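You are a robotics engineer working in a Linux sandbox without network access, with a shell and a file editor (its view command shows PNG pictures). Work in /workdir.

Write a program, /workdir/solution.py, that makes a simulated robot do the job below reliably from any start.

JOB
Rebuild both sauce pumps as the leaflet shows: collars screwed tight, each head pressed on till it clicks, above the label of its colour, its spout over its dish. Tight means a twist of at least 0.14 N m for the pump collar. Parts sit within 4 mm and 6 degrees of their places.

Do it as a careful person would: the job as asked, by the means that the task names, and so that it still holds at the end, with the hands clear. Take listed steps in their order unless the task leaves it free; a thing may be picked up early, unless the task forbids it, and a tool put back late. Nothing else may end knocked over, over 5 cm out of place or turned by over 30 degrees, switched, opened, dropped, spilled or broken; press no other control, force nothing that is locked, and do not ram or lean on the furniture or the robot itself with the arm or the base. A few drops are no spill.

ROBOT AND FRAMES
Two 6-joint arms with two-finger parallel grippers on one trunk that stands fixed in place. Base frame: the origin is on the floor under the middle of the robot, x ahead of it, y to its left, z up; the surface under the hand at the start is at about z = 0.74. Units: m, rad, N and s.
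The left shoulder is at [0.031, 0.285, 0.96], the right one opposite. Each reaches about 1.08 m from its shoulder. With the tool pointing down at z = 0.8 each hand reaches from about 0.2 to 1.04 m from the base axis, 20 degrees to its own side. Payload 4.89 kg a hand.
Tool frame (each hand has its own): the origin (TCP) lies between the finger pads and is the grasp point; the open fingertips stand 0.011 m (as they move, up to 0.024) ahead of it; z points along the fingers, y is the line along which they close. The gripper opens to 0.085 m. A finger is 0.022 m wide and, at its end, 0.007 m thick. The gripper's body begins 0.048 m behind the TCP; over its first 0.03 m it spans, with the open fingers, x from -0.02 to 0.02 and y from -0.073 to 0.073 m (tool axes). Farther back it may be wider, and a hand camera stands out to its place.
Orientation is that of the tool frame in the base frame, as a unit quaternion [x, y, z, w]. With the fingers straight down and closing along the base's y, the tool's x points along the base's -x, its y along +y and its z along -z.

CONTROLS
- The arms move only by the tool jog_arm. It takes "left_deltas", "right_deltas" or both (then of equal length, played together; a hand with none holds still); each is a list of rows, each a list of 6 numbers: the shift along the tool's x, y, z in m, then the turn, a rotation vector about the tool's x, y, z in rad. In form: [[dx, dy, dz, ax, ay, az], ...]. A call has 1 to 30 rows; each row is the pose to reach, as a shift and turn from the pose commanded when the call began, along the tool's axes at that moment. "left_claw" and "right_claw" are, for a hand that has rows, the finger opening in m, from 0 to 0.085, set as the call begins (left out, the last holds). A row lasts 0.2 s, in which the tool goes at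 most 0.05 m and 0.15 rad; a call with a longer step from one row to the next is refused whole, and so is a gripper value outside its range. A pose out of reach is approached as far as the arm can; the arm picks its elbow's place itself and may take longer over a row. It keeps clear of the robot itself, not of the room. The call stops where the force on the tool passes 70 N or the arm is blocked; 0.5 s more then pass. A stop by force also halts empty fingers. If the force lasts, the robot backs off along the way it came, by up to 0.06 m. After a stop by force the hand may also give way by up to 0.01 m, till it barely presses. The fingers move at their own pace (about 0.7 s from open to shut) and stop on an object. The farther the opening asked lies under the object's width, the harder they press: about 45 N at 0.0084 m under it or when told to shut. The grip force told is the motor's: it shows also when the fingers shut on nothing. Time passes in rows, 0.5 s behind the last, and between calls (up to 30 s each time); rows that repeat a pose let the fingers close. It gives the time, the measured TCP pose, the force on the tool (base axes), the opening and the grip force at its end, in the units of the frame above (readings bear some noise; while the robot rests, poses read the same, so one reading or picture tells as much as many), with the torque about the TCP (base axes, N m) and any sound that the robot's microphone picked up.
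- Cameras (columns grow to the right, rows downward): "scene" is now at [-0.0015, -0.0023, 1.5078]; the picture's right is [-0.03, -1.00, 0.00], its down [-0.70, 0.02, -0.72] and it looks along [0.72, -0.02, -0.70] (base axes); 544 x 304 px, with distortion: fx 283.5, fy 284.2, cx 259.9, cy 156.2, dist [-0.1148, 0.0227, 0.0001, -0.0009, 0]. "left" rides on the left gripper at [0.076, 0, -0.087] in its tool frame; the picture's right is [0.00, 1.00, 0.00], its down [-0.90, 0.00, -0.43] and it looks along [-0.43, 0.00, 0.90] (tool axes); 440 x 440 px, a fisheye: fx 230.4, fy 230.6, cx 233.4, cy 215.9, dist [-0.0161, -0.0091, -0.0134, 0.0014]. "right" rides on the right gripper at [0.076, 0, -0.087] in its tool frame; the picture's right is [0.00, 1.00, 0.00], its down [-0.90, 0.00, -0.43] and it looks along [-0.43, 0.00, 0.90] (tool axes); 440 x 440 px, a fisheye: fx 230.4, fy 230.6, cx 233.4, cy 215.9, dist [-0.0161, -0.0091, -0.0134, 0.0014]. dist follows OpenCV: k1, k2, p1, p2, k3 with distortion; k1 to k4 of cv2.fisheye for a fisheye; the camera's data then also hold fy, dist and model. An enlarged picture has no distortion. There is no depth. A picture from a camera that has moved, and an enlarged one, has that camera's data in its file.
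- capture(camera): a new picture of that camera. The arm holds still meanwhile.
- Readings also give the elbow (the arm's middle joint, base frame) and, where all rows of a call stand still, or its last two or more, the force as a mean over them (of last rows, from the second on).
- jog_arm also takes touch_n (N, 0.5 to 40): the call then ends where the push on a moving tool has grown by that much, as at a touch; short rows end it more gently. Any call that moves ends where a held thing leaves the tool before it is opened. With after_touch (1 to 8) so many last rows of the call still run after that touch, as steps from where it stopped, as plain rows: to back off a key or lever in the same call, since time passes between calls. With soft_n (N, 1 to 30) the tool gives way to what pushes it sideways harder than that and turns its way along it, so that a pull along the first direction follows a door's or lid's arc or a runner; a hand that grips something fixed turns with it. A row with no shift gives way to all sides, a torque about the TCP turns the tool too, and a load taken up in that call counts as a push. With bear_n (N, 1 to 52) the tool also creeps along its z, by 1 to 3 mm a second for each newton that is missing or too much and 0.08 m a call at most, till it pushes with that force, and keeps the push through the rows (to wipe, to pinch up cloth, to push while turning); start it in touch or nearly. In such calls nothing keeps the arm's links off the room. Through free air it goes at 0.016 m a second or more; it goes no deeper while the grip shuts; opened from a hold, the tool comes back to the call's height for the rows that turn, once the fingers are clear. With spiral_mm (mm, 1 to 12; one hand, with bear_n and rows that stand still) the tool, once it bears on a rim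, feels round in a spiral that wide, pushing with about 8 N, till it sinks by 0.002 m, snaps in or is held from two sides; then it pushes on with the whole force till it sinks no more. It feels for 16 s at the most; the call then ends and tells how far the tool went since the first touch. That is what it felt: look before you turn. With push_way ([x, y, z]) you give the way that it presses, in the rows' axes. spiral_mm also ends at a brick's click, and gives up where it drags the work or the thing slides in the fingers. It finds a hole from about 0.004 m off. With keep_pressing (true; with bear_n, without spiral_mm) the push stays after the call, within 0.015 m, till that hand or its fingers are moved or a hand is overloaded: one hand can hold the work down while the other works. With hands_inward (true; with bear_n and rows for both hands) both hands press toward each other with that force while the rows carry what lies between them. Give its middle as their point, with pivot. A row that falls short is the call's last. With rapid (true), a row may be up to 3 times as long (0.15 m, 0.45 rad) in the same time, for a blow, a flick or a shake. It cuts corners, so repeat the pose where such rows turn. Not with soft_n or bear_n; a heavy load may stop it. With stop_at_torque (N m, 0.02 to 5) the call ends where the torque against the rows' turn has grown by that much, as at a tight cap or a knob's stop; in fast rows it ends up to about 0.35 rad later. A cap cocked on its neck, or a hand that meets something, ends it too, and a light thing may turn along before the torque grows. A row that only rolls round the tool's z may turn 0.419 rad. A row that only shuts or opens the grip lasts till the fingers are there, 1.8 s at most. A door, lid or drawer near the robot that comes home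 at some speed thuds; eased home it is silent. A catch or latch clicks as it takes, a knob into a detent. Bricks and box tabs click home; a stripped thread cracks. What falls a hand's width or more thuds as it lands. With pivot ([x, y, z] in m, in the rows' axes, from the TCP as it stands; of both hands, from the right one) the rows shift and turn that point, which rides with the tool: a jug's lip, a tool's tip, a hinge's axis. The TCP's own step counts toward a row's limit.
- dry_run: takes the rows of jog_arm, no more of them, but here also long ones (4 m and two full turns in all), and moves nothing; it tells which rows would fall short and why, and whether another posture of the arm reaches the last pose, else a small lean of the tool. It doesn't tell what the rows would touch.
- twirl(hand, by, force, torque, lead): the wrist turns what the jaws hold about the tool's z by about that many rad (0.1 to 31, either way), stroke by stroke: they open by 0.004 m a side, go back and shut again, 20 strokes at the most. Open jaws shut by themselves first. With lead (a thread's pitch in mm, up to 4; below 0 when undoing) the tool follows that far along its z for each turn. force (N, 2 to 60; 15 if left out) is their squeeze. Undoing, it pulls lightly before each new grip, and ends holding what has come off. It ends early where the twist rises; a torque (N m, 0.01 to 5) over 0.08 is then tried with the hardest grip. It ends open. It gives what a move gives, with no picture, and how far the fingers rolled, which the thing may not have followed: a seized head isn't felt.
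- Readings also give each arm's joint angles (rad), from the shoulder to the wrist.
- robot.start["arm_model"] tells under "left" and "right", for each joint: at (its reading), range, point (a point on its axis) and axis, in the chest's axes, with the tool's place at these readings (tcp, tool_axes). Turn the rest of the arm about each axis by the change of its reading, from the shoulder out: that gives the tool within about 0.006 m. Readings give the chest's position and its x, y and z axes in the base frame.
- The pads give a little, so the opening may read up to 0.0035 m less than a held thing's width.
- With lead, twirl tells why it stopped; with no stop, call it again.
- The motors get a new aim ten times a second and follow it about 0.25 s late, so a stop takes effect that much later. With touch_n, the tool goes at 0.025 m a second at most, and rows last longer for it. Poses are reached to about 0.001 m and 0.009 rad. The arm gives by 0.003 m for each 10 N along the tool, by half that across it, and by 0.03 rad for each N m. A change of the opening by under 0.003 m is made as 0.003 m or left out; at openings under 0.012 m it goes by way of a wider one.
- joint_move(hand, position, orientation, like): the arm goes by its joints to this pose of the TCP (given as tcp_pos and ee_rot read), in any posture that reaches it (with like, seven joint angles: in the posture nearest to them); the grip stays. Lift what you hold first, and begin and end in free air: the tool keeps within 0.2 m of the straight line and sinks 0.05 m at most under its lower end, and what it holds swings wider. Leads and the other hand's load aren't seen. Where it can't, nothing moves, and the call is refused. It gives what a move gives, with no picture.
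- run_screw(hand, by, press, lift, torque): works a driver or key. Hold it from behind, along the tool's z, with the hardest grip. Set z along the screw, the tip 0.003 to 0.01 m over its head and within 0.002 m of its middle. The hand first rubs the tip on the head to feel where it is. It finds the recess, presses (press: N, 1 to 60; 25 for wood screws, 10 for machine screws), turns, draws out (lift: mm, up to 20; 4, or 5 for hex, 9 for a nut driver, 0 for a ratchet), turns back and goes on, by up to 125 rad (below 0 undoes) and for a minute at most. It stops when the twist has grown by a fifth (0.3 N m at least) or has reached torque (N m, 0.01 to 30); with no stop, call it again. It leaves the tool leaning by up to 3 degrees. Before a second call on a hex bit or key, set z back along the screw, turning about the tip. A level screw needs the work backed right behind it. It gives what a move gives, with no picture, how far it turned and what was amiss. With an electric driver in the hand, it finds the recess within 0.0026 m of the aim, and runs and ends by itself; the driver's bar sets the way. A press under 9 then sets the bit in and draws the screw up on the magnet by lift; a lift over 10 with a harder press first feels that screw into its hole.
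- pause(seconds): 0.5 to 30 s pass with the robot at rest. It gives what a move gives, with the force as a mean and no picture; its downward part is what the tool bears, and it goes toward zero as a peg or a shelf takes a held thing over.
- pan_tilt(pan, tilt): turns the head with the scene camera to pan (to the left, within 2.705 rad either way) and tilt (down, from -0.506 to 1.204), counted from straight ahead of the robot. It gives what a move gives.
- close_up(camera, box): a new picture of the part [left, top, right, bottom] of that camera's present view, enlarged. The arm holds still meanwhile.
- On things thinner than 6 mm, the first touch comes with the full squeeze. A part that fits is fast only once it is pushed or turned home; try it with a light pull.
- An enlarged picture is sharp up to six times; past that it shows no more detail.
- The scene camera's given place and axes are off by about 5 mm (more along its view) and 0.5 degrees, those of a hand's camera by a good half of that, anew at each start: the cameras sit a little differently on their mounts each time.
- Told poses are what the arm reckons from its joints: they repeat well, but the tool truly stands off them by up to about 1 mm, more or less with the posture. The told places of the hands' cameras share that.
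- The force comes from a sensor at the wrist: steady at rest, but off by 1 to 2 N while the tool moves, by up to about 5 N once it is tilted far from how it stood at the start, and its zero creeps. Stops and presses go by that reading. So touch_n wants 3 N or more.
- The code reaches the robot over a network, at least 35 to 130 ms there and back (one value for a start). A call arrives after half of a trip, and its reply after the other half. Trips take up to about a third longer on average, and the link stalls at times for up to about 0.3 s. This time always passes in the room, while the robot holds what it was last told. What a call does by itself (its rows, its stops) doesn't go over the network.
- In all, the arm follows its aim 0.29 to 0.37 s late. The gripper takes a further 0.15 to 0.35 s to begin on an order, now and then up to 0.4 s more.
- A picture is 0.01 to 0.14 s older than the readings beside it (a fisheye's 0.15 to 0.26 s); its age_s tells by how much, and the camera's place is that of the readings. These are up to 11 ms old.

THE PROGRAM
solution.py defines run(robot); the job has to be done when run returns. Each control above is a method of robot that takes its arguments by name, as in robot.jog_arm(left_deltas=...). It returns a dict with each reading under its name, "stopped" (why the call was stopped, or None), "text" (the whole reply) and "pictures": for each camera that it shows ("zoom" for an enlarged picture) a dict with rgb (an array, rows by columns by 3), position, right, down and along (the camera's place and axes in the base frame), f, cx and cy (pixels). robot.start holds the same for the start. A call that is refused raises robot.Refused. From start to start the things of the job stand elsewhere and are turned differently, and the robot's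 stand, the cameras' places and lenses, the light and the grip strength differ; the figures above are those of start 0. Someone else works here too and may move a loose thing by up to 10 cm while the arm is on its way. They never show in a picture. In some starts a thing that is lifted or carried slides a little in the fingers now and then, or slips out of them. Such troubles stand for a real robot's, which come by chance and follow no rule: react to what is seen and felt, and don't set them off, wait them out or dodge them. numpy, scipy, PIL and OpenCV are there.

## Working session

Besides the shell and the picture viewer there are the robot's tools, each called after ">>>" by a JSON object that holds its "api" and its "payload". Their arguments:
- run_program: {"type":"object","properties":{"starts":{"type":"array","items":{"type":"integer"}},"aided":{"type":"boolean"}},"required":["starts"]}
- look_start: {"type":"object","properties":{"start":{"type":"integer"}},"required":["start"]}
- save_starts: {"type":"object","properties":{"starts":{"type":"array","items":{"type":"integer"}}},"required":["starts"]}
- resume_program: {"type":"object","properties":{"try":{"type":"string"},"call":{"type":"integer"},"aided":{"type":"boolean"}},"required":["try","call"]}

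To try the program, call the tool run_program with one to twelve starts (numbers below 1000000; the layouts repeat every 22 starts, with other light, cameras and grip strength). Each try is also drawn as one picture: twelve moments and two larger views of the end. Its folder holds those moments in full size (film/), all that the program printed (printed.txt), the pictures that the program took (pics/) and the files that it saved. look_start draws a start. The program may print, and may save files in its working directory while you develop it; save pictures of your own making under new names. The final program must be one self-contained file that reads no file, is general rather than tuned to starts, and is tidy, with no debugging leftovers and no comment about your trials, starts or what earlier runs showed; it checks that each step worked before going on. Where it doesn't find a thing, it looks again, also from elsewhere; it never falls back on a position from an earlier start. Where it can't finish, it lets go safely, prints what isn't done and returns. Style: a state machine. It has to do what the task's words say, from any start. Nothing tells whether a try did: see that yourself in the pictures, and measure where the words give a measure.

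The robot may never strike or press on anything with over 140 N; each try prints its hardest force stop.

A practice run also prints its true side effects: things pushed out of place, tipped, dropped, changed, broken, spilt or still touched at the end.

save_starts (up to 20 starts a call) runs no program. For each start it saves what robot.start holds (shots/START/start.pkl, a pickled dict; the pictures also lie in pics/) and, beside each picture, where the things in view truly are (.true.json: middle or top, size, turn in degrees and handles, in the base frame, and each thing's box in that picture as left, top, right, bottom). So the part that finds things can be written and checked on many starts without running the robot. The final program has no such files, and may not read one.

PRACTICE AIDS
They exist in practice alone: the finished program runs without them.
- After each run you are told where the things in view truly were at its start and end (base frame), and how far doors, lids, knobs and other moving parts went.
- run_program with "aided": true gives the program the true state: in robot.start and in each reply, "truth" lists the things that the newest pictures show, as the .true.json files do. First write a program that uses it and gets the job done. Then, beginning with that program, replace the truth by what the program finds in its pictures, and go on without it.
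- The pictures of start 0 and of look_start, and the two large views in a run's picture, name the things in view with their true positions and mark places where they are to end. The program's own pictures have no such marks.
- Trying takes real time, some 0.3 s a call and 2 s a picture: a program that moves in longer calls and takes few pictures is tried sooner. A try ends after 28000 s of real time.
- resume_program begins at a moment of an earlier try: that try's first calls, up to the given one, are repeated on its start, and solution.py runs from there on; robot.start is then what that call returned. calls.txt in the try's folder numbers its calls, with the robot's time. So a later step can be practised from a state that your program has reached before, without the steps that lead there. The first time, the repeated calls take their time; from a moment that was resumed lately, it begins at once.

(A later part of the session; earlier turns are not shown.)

```bash
cd /workdir && wc -l src/*.py && cat src/a_geom.py src/b_solids.py
```

```text
  100 src/a_geom.py
  127 src/b_solids.py
   71 src/c_shapes.py
  103 src/c_zgripper.py
  136 src/d_vision.py
   57 src/e_kinds.py
  189 src/f_search.py
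  344 src/g_plan.py
 1127 total
import enum
import functools
import itertools
import math
from collections import Counter
from typing import NamedTuple

import cv2
import numpy as np
from scipy.spatial import cKDTree
from scipy.spatial.transform import Rotation

MM = 0.001
UP = np.array([0.0, 0.0, 1.0])
HANDS = ("left", "right")


# ---------------------------------------------------------------------------------------------
# Rigid poses, as 4 x 4 matrices
# ---------------------------------------------------------------------------------------------

def pose(shift=(0, 0, 0), turn=(0, 0, 0)):
    out = np.eye(4)
    out[:3, :3] = cv2.Rodrigues(np.asarray(turn, float))[0]
    out[:3, 3] = shift
    return out


def frame(origin, x, y, z):
    out = np.eye(4)
    out[:3] = np.column_stack([x, y, z, origin])
    return out


def turn_x(angle):
    return pose(turn=(angle, 0, 0))


def turn_y(angle):
    return pose(turn=(0, angle, 0))


def turn_z(angle):
    return pose(turn=(0, 0, angle))


def lift(height):
    return pose((0, 0, height))


def inverse(at):
    out = np.eye(4)
    out[:3, :3] = at[:3, :3].T
    out[:3, 3] = -at[:3, 3] @ at[:3, :3]
    return out


def place(at, points):
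    return np.asarray(points, float) @ at[:3, :3].T + at[:3, 3]


def local(at, points):
    return (np.asarray(points, float) - at[:3, 3]) @ at[:3, :3]


def rotation_vector(at):
    return Rotation.from_matrix(at[:3, :3]).as_rotvec()


def length(vectors):
    return np.linalg.norm(vectors, axis=-1)


def unit(vectors):
    return vectors / (length(vectors)[..., None] + 1e-12)


def wrap(angle, period=2 * math.pi):
    return (angle + period / 2) % period - period / 2


def heading(at):
    return math.atan2(at[1, 0], at[0, 0])


def lean(at):
    return math.acos(min(1.0, max(-1.0, at[2, 2])))


def between(start, end):
    """The smallest rotation that carries one direction into another."""
    axis = np.cross(start, end)
    return pose(turn=unit(axis) * math.atan2(length(axis), np.dot(start, end)))


def turned_about(point, turn):
    return pose(point) @ turn @ pose(-np.asarray(point))


POINTING_DOWN = turn_y(math.pi)
# ---------------------------------------------------------------------------------------------
# Solids and shapes
# ---------------------------------------------------------------------------------------------

class Solids:
    """Boxes and cylinders, each with an optional bore along its own z."""

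    def __init__(self, frames, halves, rounds, bores):
        self.frames = np.asarray(frames, float).reshape(-1, 4, 4)
        self.halves = np.asarray(halves, float).reshape(-1, 3)
        self.rounds = np.asarray(rounds, bool)
        self.bores = np.asarray(bores, float)

    def __add__(self, other):
        return Solids(*(np.concatenate(pair) for pair in zip(vars(self).values(), vars(other).values())))

    def moved(self, at):
        return Solids(at @ self.frames, self.halves, self.rounds, self.bores)

    def grown(self, margin):
        return Solids(self.frames, np.maximum(self.halves + margin, 0), self.rounds,
                      np.where(self.bores > 0, self.bores - margin, 0))

    def _inside(self, points):
        return (points[None] - self.frames[:, None, :3, 3]) @ self.frames[:, :3, :3]

    def distance(self, points):
        """Signed distance of each point from the nearest solid, with the bores taken as filled."""
        inside = self._inside(points)
        over = np.abs(inside) - self.halves[:, None]
        over[self.rounds, :, 0] = length(inside[self.rounds, :, :2]) - self.halves[self.rounds, :1]
        over[self.rounds, :, 1] = -1.0
        return (length(np.maximum(over, 0)) + np.minimum(over.max(axis=2), 0)).min(axis=0, initial=1.0)

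    def gap(self, points, limit):
        """The least distance from the points, or the limit if none comes nearer."""
        centre = self.frames[:, :3, 3]
        extent = (np.abs(self.frames[:, :3, :3]) * self.halves[:, None]).sum(axis=2) + limit
        for axis in (2, 1, 0):
            values = points[:, axis]
            points = points[(values > (centre - extent)[:, axis].min()) & (values < (centre + extent)[:, axis].max())]
        near = (np.abs(points - centre[:, None]) < extent[:, None]).all(axis=2)
        which = near.any(axis=1)
        close = Solids(self.frames[which], self.halves[which], self.rounds[which], self.bores[which])
        return close.distance(points[near.any(axis=0)]).min(initial=limit)

    def bottom(self):
        """Height of the lowest point."""
        sag = np.abs(self.frames[:, 2, :3]) * self.halves
        across = np.where(self.rounds, np.hypot(sag[:, 0], sag[:, 1]), sag[:, 0] + sag[:, 1])
        return (self.frames[:, 2, 3] - across - sag[:, 2]).min()

    def hide(self, eye, points):
        """Which of the points cannot be seen from the eye."""
        start = self._inside(points)
        way = self._inside(eye[None]) - start + 1e-9
        half = self.halves[:, None]
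        ends = np.stack([(-half - start) / way, (half - start) / way])
        enter, leave = ends.min(axis=0).max(axis=2), ends.max(axis=0).min(axis=2)
        rate = (way[..., :2] ** 2).sum(axis=2)
        middle = -(start[..., :2] * way[..., :2]).sum(axis=2) / rate
        miss = (start[..., :2] ** 2).sum(axis=2) / rate - middle ** 2
        outer = np.where(self.rounds[:, None], np.sqrt(np.maximum(half[..., 0] ** 2 / rate - miss, 0)), np.inf)
        inner = np.sqrt(np.maximum(self.bores[:, None] ** 2 / rate - miss, 0))
        enter = np.maximum(np.maximum(enter, middle - outer), 0)
        leave = np.minimum(np.minimum(leave, middle + outer), 1)
        return ((enter < leave) & ((enter < middle - inner) | (leave > middle + inner))).any(axis=0)

    def skin(self, spacing=4 * MM):
        """Points spread over the outer surfaces."""
        out = []
        for at, half, is_round in zip(self.frames, self.halves, self.rounds):
            axes = [np.linspace(-1, 1, 2 + int(2 * h / spacing)) for h in half]
            grid = np.stack(np.meshgrid(*axes), axis=-1).reshape(-1, 3)
            grid = grid[np.abs(grid).max(axis=1) == 1]
            if is_round:
                grid[:, :2] = unit(grid[:, :2]) * np.abs(grid[:, :2]).max(axis=1, keepdims=True)
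            out.append(place(at, grid * half))
        return np.concatenate(out)


NOTHING = Solids([], [], [], [])


def box(x, y, z, bore=0.0):
    """A box over three ranges, in millimetres like all dimensions of shapes."""
    spans = np.array([x, y, z], float) * MM
    return Solids(pose(spans.mean(axis=1)), np.ptp(spans, axis=1) / 2, [False], [bore * MM])


def tube(radius, z, bore=0.0, at=(0, 0)):
    half = np.array([radius, radius, abs(z[1] - z[0]) / 2])
    return Solids(pose(np.array([*at, sum(z) / 2]) * MM), half * MM, [True], [bore * MM])


def bar(start, end, radius):
    way = np.subtract(end, start).astype(float)
    return tube(radius, (0, length(way))).moved(pose(np.multiply(start, MM)) @ between(UP, way))


def edge(points, tangents, wire):
    """Rows of point, tangent and wire radius. A wire shows as a contour on either side."""
    sides = (wire, -wire) if wire else (0.0,)
    return np.concatenate([np.column_stack([points * MM, unit(tangents), np.full(len(points), side * MM)])
                           for side in sides])


def line(start, end, count, wire=0.0):
    way = np.subtract(end, start).astype(float)
    return edge(start + way * ((np.arange(count) + 0.5) / count)[:, None], np.tile(way, (count, 1)), wire)


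def oblong(x, y, z, count):
    corners = [(x[0], y[0], z), (x[1], y[0], z), (x[1], y[1], z), (x[0], y[1], z)]
    return np.concatenate([line(corners[i - 1], corners[i], count) for i in range(4)])


def circle(radius, z, count, wire=0.0, at=(0, 0)):
    angles = (np.arange(count) + 0.5) * 2 * math.pi / count
    cos, sin = np.cos(angles), np.sin(angles)
    return edge(np.column_stack([at[0] + radius * cos, at[1] + radius * sin, np.full(count, z)]),
                np.column_stack([-sin, cos, np.zeros(count)]), wire)


def globe(radius, z, count):
    rows = circle(0, z, count, radius)[:count]
    return np.concatenate([rows, rows[:, [0, 1, 2, 3, 5, 4, 6]]])
```

```bash
cd /workdir && cat src/c_shapes.py src/c_zgripper.py
```

```text
class Shape:
    """What a thing takes up and the edges it shows, in its own frame: z up, origin underneath."""

    def __init__(self, solids, edges, spacing=4 * MM, **colours):
        self.solids = sum(solids, NOTHING)
        self.edges = np.concatenate(edges)
        self.colours = {name: np.concatenate(rows)[:, :3] for name, rows in colours.items()}
        self.skin = self.solids.skin(spacing)
        self.core = self.solids.grown(-2.5 * MM).skin(2 * spacing)


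def sides(radius, z, count):
    return line((0, 0, z[0]), (0, 0, z[1]), count, radius)


def rack_shape(flip):
    cups = [(21, 33, 17, (31.5 * flip, 75)), (17, 16, 13, (-32.5 * flip, 75)), (9, 11, 6, (-32.5 * flip, 4)),
            (7, 20, 0, (31.5 * flip, 4)), (10, 18, 0, (-32.5 * flip, -71)), (5.5, 32, 0, (-32.5 * flip, -71)),
            (6, 12, 0, (39.5 * flip, -81))]
    return Shape([box((-62, 62), (-102, 102), (0, 8))] + [tube(r, (8, top), bore, at) for r, top, bore, at in cups],
                 [oblong((-61.5, 61.5), (-102, 102), 7, 20)]
                 + [circle(bore or r, top, 16, at=at) for r, top, bore, at in cups],
                 light=[line((0, -20, 8), (0, 60, 8), 3), oblong((-54, 54), (-94, 94), 8, 5)])


def head_shape(colour):
    return Shape([tube(19.8, (30, 43.5)), tube(17.3, (43.5, 46)), tube(11, (0, 30)),
                  bar((0, -11, 21.5), (0, -98, 21.5), 4), bar((0, -98, 21.5), (0, -100, 6), 4)],
                 [circle(17.35, 43.5, 40, 2.5), circle(20, 31.3, 40), sides(20, (32, 43), 4), sides(11, (1, 24), 6),
                  circle(11, 0, 16), line((0, -14, 21.5), (0, -92, 21.5), 20, 3.95)],
                 **{colour: [circle(15, 42, 12)]})


DISH = Shape([tube(26.2, (13, 17), 23.7), tube(24.5, (3, 13), 23.2), tube(23.7, (0, 3))],
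             [circle(26.2, 17, 48), circle(23.7, 17, 48), circle(21.75, 3.1, 24)],
             dark=[circle(10, 12, 4), circle(20, 15, 10)])
LID = Shape([box((-52, 52), (-64, 64), (7, 10.8), 16), box((-44, 44), (-54, 54), (0, 7), 20),
             box((-20, 20), (19, 24), (11, 26)), box((-20, 20), (-24, -19), (11, 26))],
            [oblong((-52, 52), (-64, 64), 10.8, 24), circle(16, 10.8, 32),
             line((-20, 24, 26), (20, 24, 26), 8), line((-20, -24, 26), (20, -24, 26), 8)],
            light=[circle(35, 11, 4), oblong((-45, 45), (-57, 57), 11, 4)])
BARREL = Shape([tube(15, (8, 120), 12), tube(14.2, (120, 122), 13.3), tube(11, (0, 8)), box((-18, 18), (-18, 18), (88, 92.7), 12)],
               [circle(14.4, 122.3, 32), circle(13.35, 122.3, 32), oblong((-18, 18), (-18, 18), 92.7, 10),
                sides(15.5, (10, 85), 14), circle(15.5, 7.2, 24), sides(15.2, (95, 118), 4)],
               light=[circle(20, 91, 4)] + [circle(13, z, 4) for z in (15, 45, 110)])
BALL = Shape([tube(7.5, (4, 12)), tube(4.5, (0, 16))], [globe(8, 8, 20)], spot=[circle(3, 9, 4)], glint=[circle(0.5, 13, 4)])
SPRING = Shape([tube(11.2, (0, 49.5), 9.7)],
               [circle(11.1, 49, 32), circle(9.7, 49.5, 32), circle(11.1, 0.8, 32), sides(11.05, (3, 47), 16)],
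               wiry=[circle(7, z, 4) for z in (5, 15, 25, 35, 45)])
PISTON = Shape([tube(11.3, (2, 18.7)), tube(9.5, (0, 2)), tube(6, (18.7, 87.3)), tube(4.7, (87.3, 89.3))],
               [circle(4.8, 89.3, 20), circle(5.95, 87.3, 16), circle(11.4, 18.7, 28), circle(11.4, 11, 28), circle(11.7, 7, 28),
                sides(6, (22, 85), 12), sides(11.25, (3, 18), 6)],
               dark=[circle(8.5, 14, 6)], light=[circle(1.5, 87, 3)])
COLLAR = Shape([tube(20.7, (0, 17.3), 6.6)], [circle(20.95, 17.4, 90), circle(6.7, 17.4, 28), circle(20.95, 0.5, 45)],
               dark=[circle(11, 17, 6), circle(17, 17, 8)])
CREAM_HEAD, RED_HEAD = head_shape("light"), head_shape("red")
LEAFLET = Shape([box((-210, 210), (0, 3), (3, 297)).moved(turn_x(-0.47)), box((-210, 210), (137, 195), (0, 265))],
                [line((-210, 0, 2), (210, 0, 2), 40)] + [line((x, 0, 2), (x, 60, 120), 8) for x in (-210, 210)],
                spacing=12 * MM, light=[line((-30, y, 2 * y), (x, y, 2 * y), 4) for y in (3, 40) for x in (210, -210)],
                blue=[line((-210, -8, 0), (210, -8, 0), 7)] + [line((x, 0, 0), (x, 30, 0), 5) for x in (-222, 222)])
STAND = Shape([box((-112, 112), (-31, -22), (0, 105)), box((-112, 112), (94, 103), (0, 105)),
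               box((-112, -102), (-22, 94), (0, 105)), box((102, 112), (-22, 94), (0, 105)),
               box((-10, 10), (-22, 94), (0, 105)), box((-112, 112), (-103, 94), (0, 12)),
               tube(29.5, (12, 15), 26, (-56, -66.5)), tube(29.5, (12, 15), 26, (56, -66.5))],
              [oblong((-112, 112), (-31, 103), 104.7, 20), oblong((-102, -10), (-22, 94), 104.7, 12),
               oblong((10, 102), (-22, 94), 104.7, 12), line((-112, -103, 11.5), (112, -103, 11.5), 20),
               line((-112, -103, 11.5), (-112, -31, 11.5), 10), line((112, -103, 11.5), (112, -31, 11.5), 10)]
              + [circle(radius, 14.5, 24, at=(x, -66.5)) for x in (-56, 56) for radius in (26.5, 29.5)],
              spacing=6 * MM, light=[line((0, 0, 105), (0, 90, 105), 5), oblong((-107, 107), (-26.5, 98.5), 105, 5),
                     line((-100, -96, 12), (100, -96, 12), 6)])
RACKS = [rack_shape(1), rack_shape(-1)]
# ---------------------------------------------------------------------------------------------
# The robot's body
# ---------------------------------------------------------------------------------------------

WIDE_OPEN = 0.085
CAMERA_PITCH = math.asin(0.43)
CAMERA = pose((0.076, 0, -0.087)) @ turn_y(-CAMERA_PITCH) @ turn_z(math.pi / 2)
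CAMERA_BODY = box((35, 112), (-26, 26), (-140, -76))

PAD_EDGES = np.concatenate([
    line((11.45, 43.9, -25), (11.45, 43.9, 6), 12), line((11.45, 49, -25), (11.45, 49, 6), 12),
    line((11.45, 44.5, -26.7), (11.45, 48.5, -26.7), 8), line((11.45, 44, 6.9), (11.45, 48.5, 6.9), 8),
    line((-10.55, 42.5, -25), (-10.55, 42.5, 3), 16), line((-10.55, 42.8, -26.65), (-10.55, 44, -26.65), 5),
    line((6.95, 56.3, -21), (6.95, 56.3, -11), 6), line((6.95, 53, 4.8), (6.95, 54.2, 4.8), 4),
    line((6.95, 45, -26.65), (6.95, 48, -26.65), 5)])
OPEN_PADS = Shape([tube(38, (-120, -80))], [PAD_EDGES, PAD_EDGES * [1, -1, 1, 1, -1, 1, 1]])


def fingertips(opening):
    """How far the fingertips stand ahead of the tool point."""
    return math.sqrt(0.0571 ** 2 - (opening / 2 - 0.0052) ** 2) - 0.0327


@functools.lru_cache(maxsize=64)
def gripper(opening):
    """The hand without its camera, in the tool frame."""
    half, tip = opening / 2 / MM, fingertips(opening) / MM
    solids = [box((-20, 20), (-38, 38), (-80, -48)), tube(44, (-305, -72)), box((-63, -30), (-28, 28), (-130, -70))]
    for side in (1, -1):
        for x, y, z in (((-11, 11), (half, half + 7), (tip - 38, tip)),
                        ((-8, 8), (half + 7, half + 14), (tip - 38, tip - 5)),
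                        ((-20, 20), (half + 1, half + 15), (tip - 52, tip - 35)),
                        ((-20, 20), (max(0.0, half / 2 - 4), 55 + half / 2), (-85, tip - 44))):
            solids.append(box(x, sorted(side * value for value in y), z))
    return sum(solids, NOTHING)


class Arm:
    """Closed-form inverse kinematics, elbow up. The left arm is the right one's mirror image."""

    def __init__(self, model, chest):
        point, axis = np.array(model["point"]), np.array(model["axis"])
        self.mirror = np.array([1.0, math.copysign(1.0, axis[0, 2]), 1.0])
        self.base = point[0] + chest
        self.range = np.array(model["range"])[[0, 1, 3, 4, 5, 6]] + (0.08, -0.08)
        self.upper = length(np.cross(point[3] - point[1], axis[1]))
        self.fore = length(np.cross(point[4] - point[3], axis[1]))
        self.link = abs((point[6] - point[5]) @ axis[5])
        self.offset = abs((point[5] - point[0]) @ axis[1])
        self.hand = abs((np.array(model["tcp"]) - point[5]) @ axis[6])

    def solve(self, tool):
        """Joint angles for a tool pose. Beyond its reach the arm comes out stretched."""
        x, z = (tool[:3, 0] * self.mirror).tolist(), (tool[:3, 2] * self.mirror).tolist()
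        wx, wy, wz = ((tool[:3, 3] - self.base - self.hand * tool[:3, 2]) * self.mirror).tolist()
        pan = math.atan2(wy, wx) - math.asin(self.offset / max(math.hypot(wx, wy), self.offset))
        c, s = math.cos(pan), math.sin(pan)
        bend = math.acos(min(1.0, max(-1.0, c * z[1] - s * z[0])))
        pitch = math.atan2(-c * z[0] - s * z[1], -z[2])
        link = (c * math.cos(pitch), s * math.cos(pitch), -math.sin(pitch))
        out, up = c * wx + s * wy - self.link * math.cos(pitch), wz - self.link * link[2]
        cosine = min(1.0, max(-1.0, (out ** 2 + up ** 2 - self.upper ** 2 - self.fore ** 2) / (2 * self.upper * self.fore)))
        elbow = math.acos(cosine)
        raised = math.atan2(out, up) - math.atan2(self.fore * math.sin(elbow), self.upper + self.fore * cosine)
        across = (link[1] * z[2] - link[2] * z[1], link[2] * z[0] - link[0] * z[2], link[0] * z[1] - link[1] * z[0])
        roll = math.atan2(sum(a * b for a, b in zip(x, across)), -sum(a * b for a, b in zip(x, link)))
        return pan, raised, elbow, raised + elbow - pitch, bend, roll

    def strain(self, tool, elbow=0.3):
        """How awkward a tool pose is; infinite where the arm cannot or should not take it."""
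        joints = self.solve(tool)
        if (not elbow <= joints[2] < 2.6 or not 0.5 < joints[4] < math.pi - 0.5 or tool[1, 3] * self.mirror[1] > 0.36
                or not all(low < angle < high for angle, (low, high) in zip(joints, self.range.tolist()))):
            return math.inf
        return max(0.0, 0.7 - joints[2]) + 0.03 * abs(joints[5]) + max(0.0, abs(joints[5]) - 2.6)

    def links(self, tool):
        """The wrist and the forearm."""
        pan, raised, elbow, flex = self.solve(tool)[:4]
        out = np.array([math.cos(pan), math.sin(pan), 0.0]) * self.mirror
        aside = np.array([-math.sin(pan), math.cos(pan), 0.0]) * self.mirror
        link = out * math.cos(raised + elbow - flex) - UP * math.sin(raised + elbow - flex)
        fore = out * math.sin(raised + elbow) + UP * math.cos(raised + elbow)
        middle = tool[:3, 3] - self.hand * tool[:3, 2] - self.link * link
        frames = [frame(middle + 0.05 * link, aside, np.cross(link, aside), link),
                  frame(middle - 0.07 * aside, link, np.cross(aside, link), aside),
                  frame(middle - self.offset * aside - self.fore / 2 * fore, aside, np.cross(fore, aside), fore)]
        return Solids(frames, [(0.045, 0.045, 0.11), (0.048, 0.048, 0.125), (0.052, 0.052, self.fore / 2)], [True] * 3, [0] * 3)

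    def line(self, start, goal, step=0.044, turn=0.135):
        """Poses along a straight move, rolled the way that keeps the last joint in its range."""
        swing = between(start[:3, 2], goal[:3, 2])
        swung = swing @ start
        swung[:3, 3] = goal[:3, 3]
        first = self.solve(start)[5]
        roll = (self.solve(goal)[5] - first - wrap(self.solve(swung)[5] - first)) * self.mirror[1]
        swing = rotation_vector(swing)
        count = max(1, math.ceil(max(length(goal[:3, 3] - start[:3, 3]) / step, math.hypot(length(swing), roll) / turn)))
        poses = []
        for share in np.arange(1, count + 1) / count:
            poses.append(pose(turn=swing * share) @ start @ turn_z(roll * share))
            poses[-1][:3, 3] = start[:3, 3] * (1 - share) + goal[:3, 3] * share
        return poses
```

```bash
cd /workdir && cat src/d_vision.py src/e_kinds.py
```

```text
# ---------------------------------------------------------------------------------------------
# Fitting a shape's edges to pictures
# ---------------------------------------------------------------------------------------------

class View:
    """An enlarged picture with its camera pose and the solids that stand in its way."""

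    def __init__(self, picture, camera, blockers=NOTHING):
        self.image = np.log(np.asarray(picture["rgb"], np.float32) + 12)
        self.focal = picture["f"]
        self.centre = np.array([picture["cx"], picture["cy"]]) - 0.5
        self.camera, self.eye, self.blockers = camera, camera[:3, 3], blockers

    def project(self, points):
        seen = local(self.camera, points)
        return (self.centre + self.focal * seen[..., :2] / np.maximum(seen[..., 2:], 1e-3)).astype(np.float32)

    def covers(self, points, border=4):
        pixels = self.project(points)
        return ((pixels > border) & (pixels < np.array(self.image.shape[1::-1]) - 1 - border)).all(axis=-1)

    def sample(self, image, points):
        """Values of an image at a two-dimensional array of points."""
        return cv2.remap(image, self.project(points), None, cv2.INTER_LINEAR, borderMode=cv2.BORDER_REPLICATE)

    def outline(self, shape, at, around):
        """The shape's edge samples that this view shows: row numbers, points, tangents, normals."""
        centre, tangent, wire = place(at, shape.edges[:, :3]), shape.edges[:, 3:6] @ at[:3, :3].T, shape.edges[:, 6:]
        side = np.cross(tangent, self.eye - centre)
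        apart = length(side)[:, None] + 1e-9
        sine = np.clip(wire / apart, -1, 1)
        normal = (side * np.sqrt(1 - sine ** 2) + np.cross(side, tangent) * sine) / apart
        point = centre + wire * normal
        rows = np.flatnonzero(self.covers(point) & (apart[:, 0] > 0.2 * length(self.eye - centre)))
        if len(rows):
            solids = shape.solids.moved(at).grown(-0.4 * MM) + (self.blockers + around).grown(1.2 * MM)
            rows = rows[~solids.hide(self.eye, point[rows])]
        return rows, point[rows], tangent[rows], normal[rows]


PROFILE = np.linspace(-1, 1, 41)


class Evidence:
    """The picture edges found across each visible edge sample of a shape at a guessed pose."""

    def __init__(self, shape, at, views, around, reach):
        parts = [self._measure(view, *view.outline(shape, at, around), reach) for view in views]
        parts = [part for part in parts if part is not None]
        self.count = sum(len(part[0]) for part in parts)
        if self.count:
            self.rows, self.points, self.normals, self.pixel, self.offsets, self.strengths = map(np.concatenate, zip(*parts))

    @staticmethod
    def _measure(view, rows, points, tangents, normals, reach):
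        if len(rows) < 6:
            return None
        pixel = local(view.camera, points)[:, 2] / view.focal
        step = np.maximum(reach, 5 * pixel) * (PROFILE[1] - PROFILE[0])
        spread = max(1.0, 0.8 * float(np.median(step / pixel)))
        image = cv2.GaussianBlur(view.image, (0, 0), 0.7 * spread)
        across = points[:, None] + normals[:, None] * (step[:, None] * PROFILE / (PROFILE[1] - PROFILE[0]))[..., None]
        along = tangents * (1.5 * spread * pixel)[:, None]
        before, middle, after = (view.sample(image, across + k * along[:, None]) for k in (-1, 0, 1))
        slope = length(np.gradient(before + middle + after, axis=1)) / 3 * (spread * pixel / step)[:, None]
        skew = length(after - before) / 3
        left, top, right = slope[:, :-2], slope[:, 1:-1], slope[:, 2:]
        power = np.maximum(top ** 2 - 2 * skew[:, 1:-1] ** 2, 0)
        strength = np.where((top > left) & (top >= right), power / (power + 0.025 ** 2), 0) * (0.6 + 0.4 * top / (top + 0.1))
        shift = np.clip(0.5 * (right - left) / np.maximum(2 * top - left - right, 1e-9), -0.5, 0.5)
        offset = (np.arange(top.shape[1]) - top.shape[1] // 2 + shift) * step[:, None]
        best = np.argsort(-strength, axis=1)[:, :5]
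        return rows, points, normals, pixel, np.take_along_axis(offset, best, 1), np.take_along_axis(strength, best, 1)

    def levers(self, pivot):
        """How far each sample moves across its edge for a shift and turn in the pivot's axes."""
        normals = self.normals @ pivot[:3, :3]
        return np.hstack([normals, np.cross(local(pivot, self.points), normals)])

    def support(self, moves, width):
        """For each sample and picture edge, how well they meet after the samples' moves."""
        return self.strengths * np.exp(-0.5 * ((moves[..., None] - self.offsets) / width[:, None]) ** 2)


class Fit:
    """The pose near a guess at which a shape's edges match the pictures best.

    The play gives the expected error of the guess: three shifts and three turns in the axes of
    the pivot. The score is the share of the visible edges that the pictures confirm.
    """

    def __init__(self, shape, guess, views, play, pivot=None, around=NOTHING, reach=6 * MM):
        pivot = guess if pivot is None else pivot
        play, change = np.asarray(play, float), np.zeros(6)
        random = np.random.default_rng(0)
        self.pose, self.change, self.score, self.count = guess, np.zeros(6), 0.0, 0
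        for span in (reach, reach / 2, 1.5 * MM, 1.5 * MM):
            seen = Evidence(shape, self.pose, views, around, span)
            if seen.count < 12:
                return
            moved = pivot @ pose(change[:3] * play[:3])
            levers = seen.levers(moved) * play
            step = np.zeros(6)
            if span > 2 * MM:
                step = self._explore(seen, levers, change, span, random)
            for width in span * np.array([0.2, 0.2, 0.14, 0.14, 0.1, 0.1]):
                step = self._settle(seen, levers, change, step, np.maximum(width, 0.9 * seen.pixel))
            change = change + step
            self.pose = pivot @ pose(change[:3] * play[:3], change[3:] * play[3:]) @ inverse(pivot) @ guess
        self.count, self.change = seen.count, change * play
        width = np.maximum(0.35 * MM, 0.7 * seen.pixel)
        hit, *misses = seen.support(levers @ step + np.array([[0], [-4], [-3], [3], [4]]) * width, width).max(axis=2).mean(axis=1)
        self.score = float(hit - 0.6 * np.mean(misses)) * min(1.0, seen.count / (0.5 * len(shape.edges)))

    @staticmethod
    def _explore(seen, levers, change, span, random):
        """A random search that narrows round its best trials."""
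        width = np.maximum(0.18 * span, seen.pixel)
        scale = np.minimum(1.2, 0.45 * span / (np.sqrt((levers ** 2).mean(axis=0)) * 1.4 + 1e-9))
        table = seen.support(PROFILE[:, None] * span, width).max(axis=2)
        best = np.zeros((1, 6))
        for shrink in (1.0, 0.4, 0.2):
            trials = np.vstack([best, best[random.integers(len(best), size=500)] + random.normal(size=(500, 6)) * scale * shrink])
            cells = np.clip(np.rint((trials @ levers.T / span + 1) * (len(PROFILE) // 2)), 0, len(PROFILE) - 1).astype(int)
            merit = table[cells, np.arange(seen.count)].mean(axis=1) - 0.004 * ((trials + change) ** 2).sum(axis=1)
            best = trials[np.argsort(-merit)[:12]]
        return best[0]

    @staticmethod
    def _settle(seen, levers, change, step, width):
        """One round of robust least squares."""
        support = seen.support(levers @ step, width)
        total = support.sum(axis=1)
        aim = (support * seen.offsets).sum(axis=1) / (total + 1e-9)
        weight = total / (total + 0.3) * np.minimum(total, 1) / width ** 2 * min(1.0, 30 / seen.count)
        return np.linalg.solve(levers.T * weight @ levers + np.eye(6), levers.T @ (weight * aim) - change)
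# ---------------------------------------------------------------------------------------------
# The things on the table
# ---------------------------------------------------------------------------------------------

TABLE = 0.74
RACK_HEIGHT = 8 * MM
RACK_PLATE = np.array([62, 102]) * MM


class Kind:
    """A sort of thing: its shape, how many there are, and the ways it can rest.

    Each rest is a turn from the upright, with the period of the headings that look different.
    """

    def __init__(self, name, shape, number, period, tipped=(), facing=0.0, sure=0.38, sway=0.02):
        self.name, self.shape, self.number, self.period, self.sure, self.sway = name, shape, number, period, sure, sway
        self.rests = [(lift(-shape.solids.moved(turn).bottom()) @ turn, cycle)
                      for turn, cycle in [(turn_z(facing), period), *tipped]]
        self.centre = (shape.skin.min(axis=0) + shape.skin.max(axis=0)) / 2
        self.radius = length(shape.skin - self.centre).max()


class Thing:
    def __init__(self, kind, at, score):
        self.kind, self.shape, self.pose, self.score = kind, kind.shape, at, score

    def solids(self):
        return self.shape.solids.moved(self.pose)

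    def skin(self):
        return place(self.pose, self.shape.skin)

    def centre(self):
        return place(self.pose, self.kind.centre)


def solids_of(things, near, radius):
    return sum((thing.solids() for thing in things if length(thing.centre() - near) < radius + thing.kind.radius), NOTHING)


ROUND, QUARTER, HALF, FULL = 0.0, math.pi / 2, math.pi, 2 * math.pi
KINDS = {kind.name: kind for kind in (
    Kind("stand", STAND, 1, FULL, sway=0.003),
    Kind("leaflet", LEAFLET, 1, QUARTER, facing=-0.75 * math.pi, sway=0.003),
    Kind("left rack", RACKS[0], 1, FULL, sway=0.003),
    Kind("right rack", RACKS[1], 1, FULL, sway=0.003),
    Kind("lid", LID, 2, HALF),
    Kind("red head", RED_HEAD, 1, FULL, [(turn_y(side * 1.3), FULL) for side in (1, -1)], sway=0.08),
    Kind("barrel", BARREL, 2, QUARTER, [(turn_y(1.54), FULL)]),
    Kind("cream head", CREAM_HEAD, 1, FULL, [(turn_y(side * 1.3), FULL) for side in (1, -1)], sway=0.08),
    Kind("dish", DISH, 2, ROUND),
    Kind("collar", COLLAR, 2, ROUND),
    Kind("piston", PISTON, 2, ROUND, [(turn_y(1.64), FULL)]),
    Kind("spring", SPRING, 2, ROUND, [(turn_y(QUARTER), HALF)]),
    Kind("ball", BALL, 2, ROUND, sway=0.0),
)}
```

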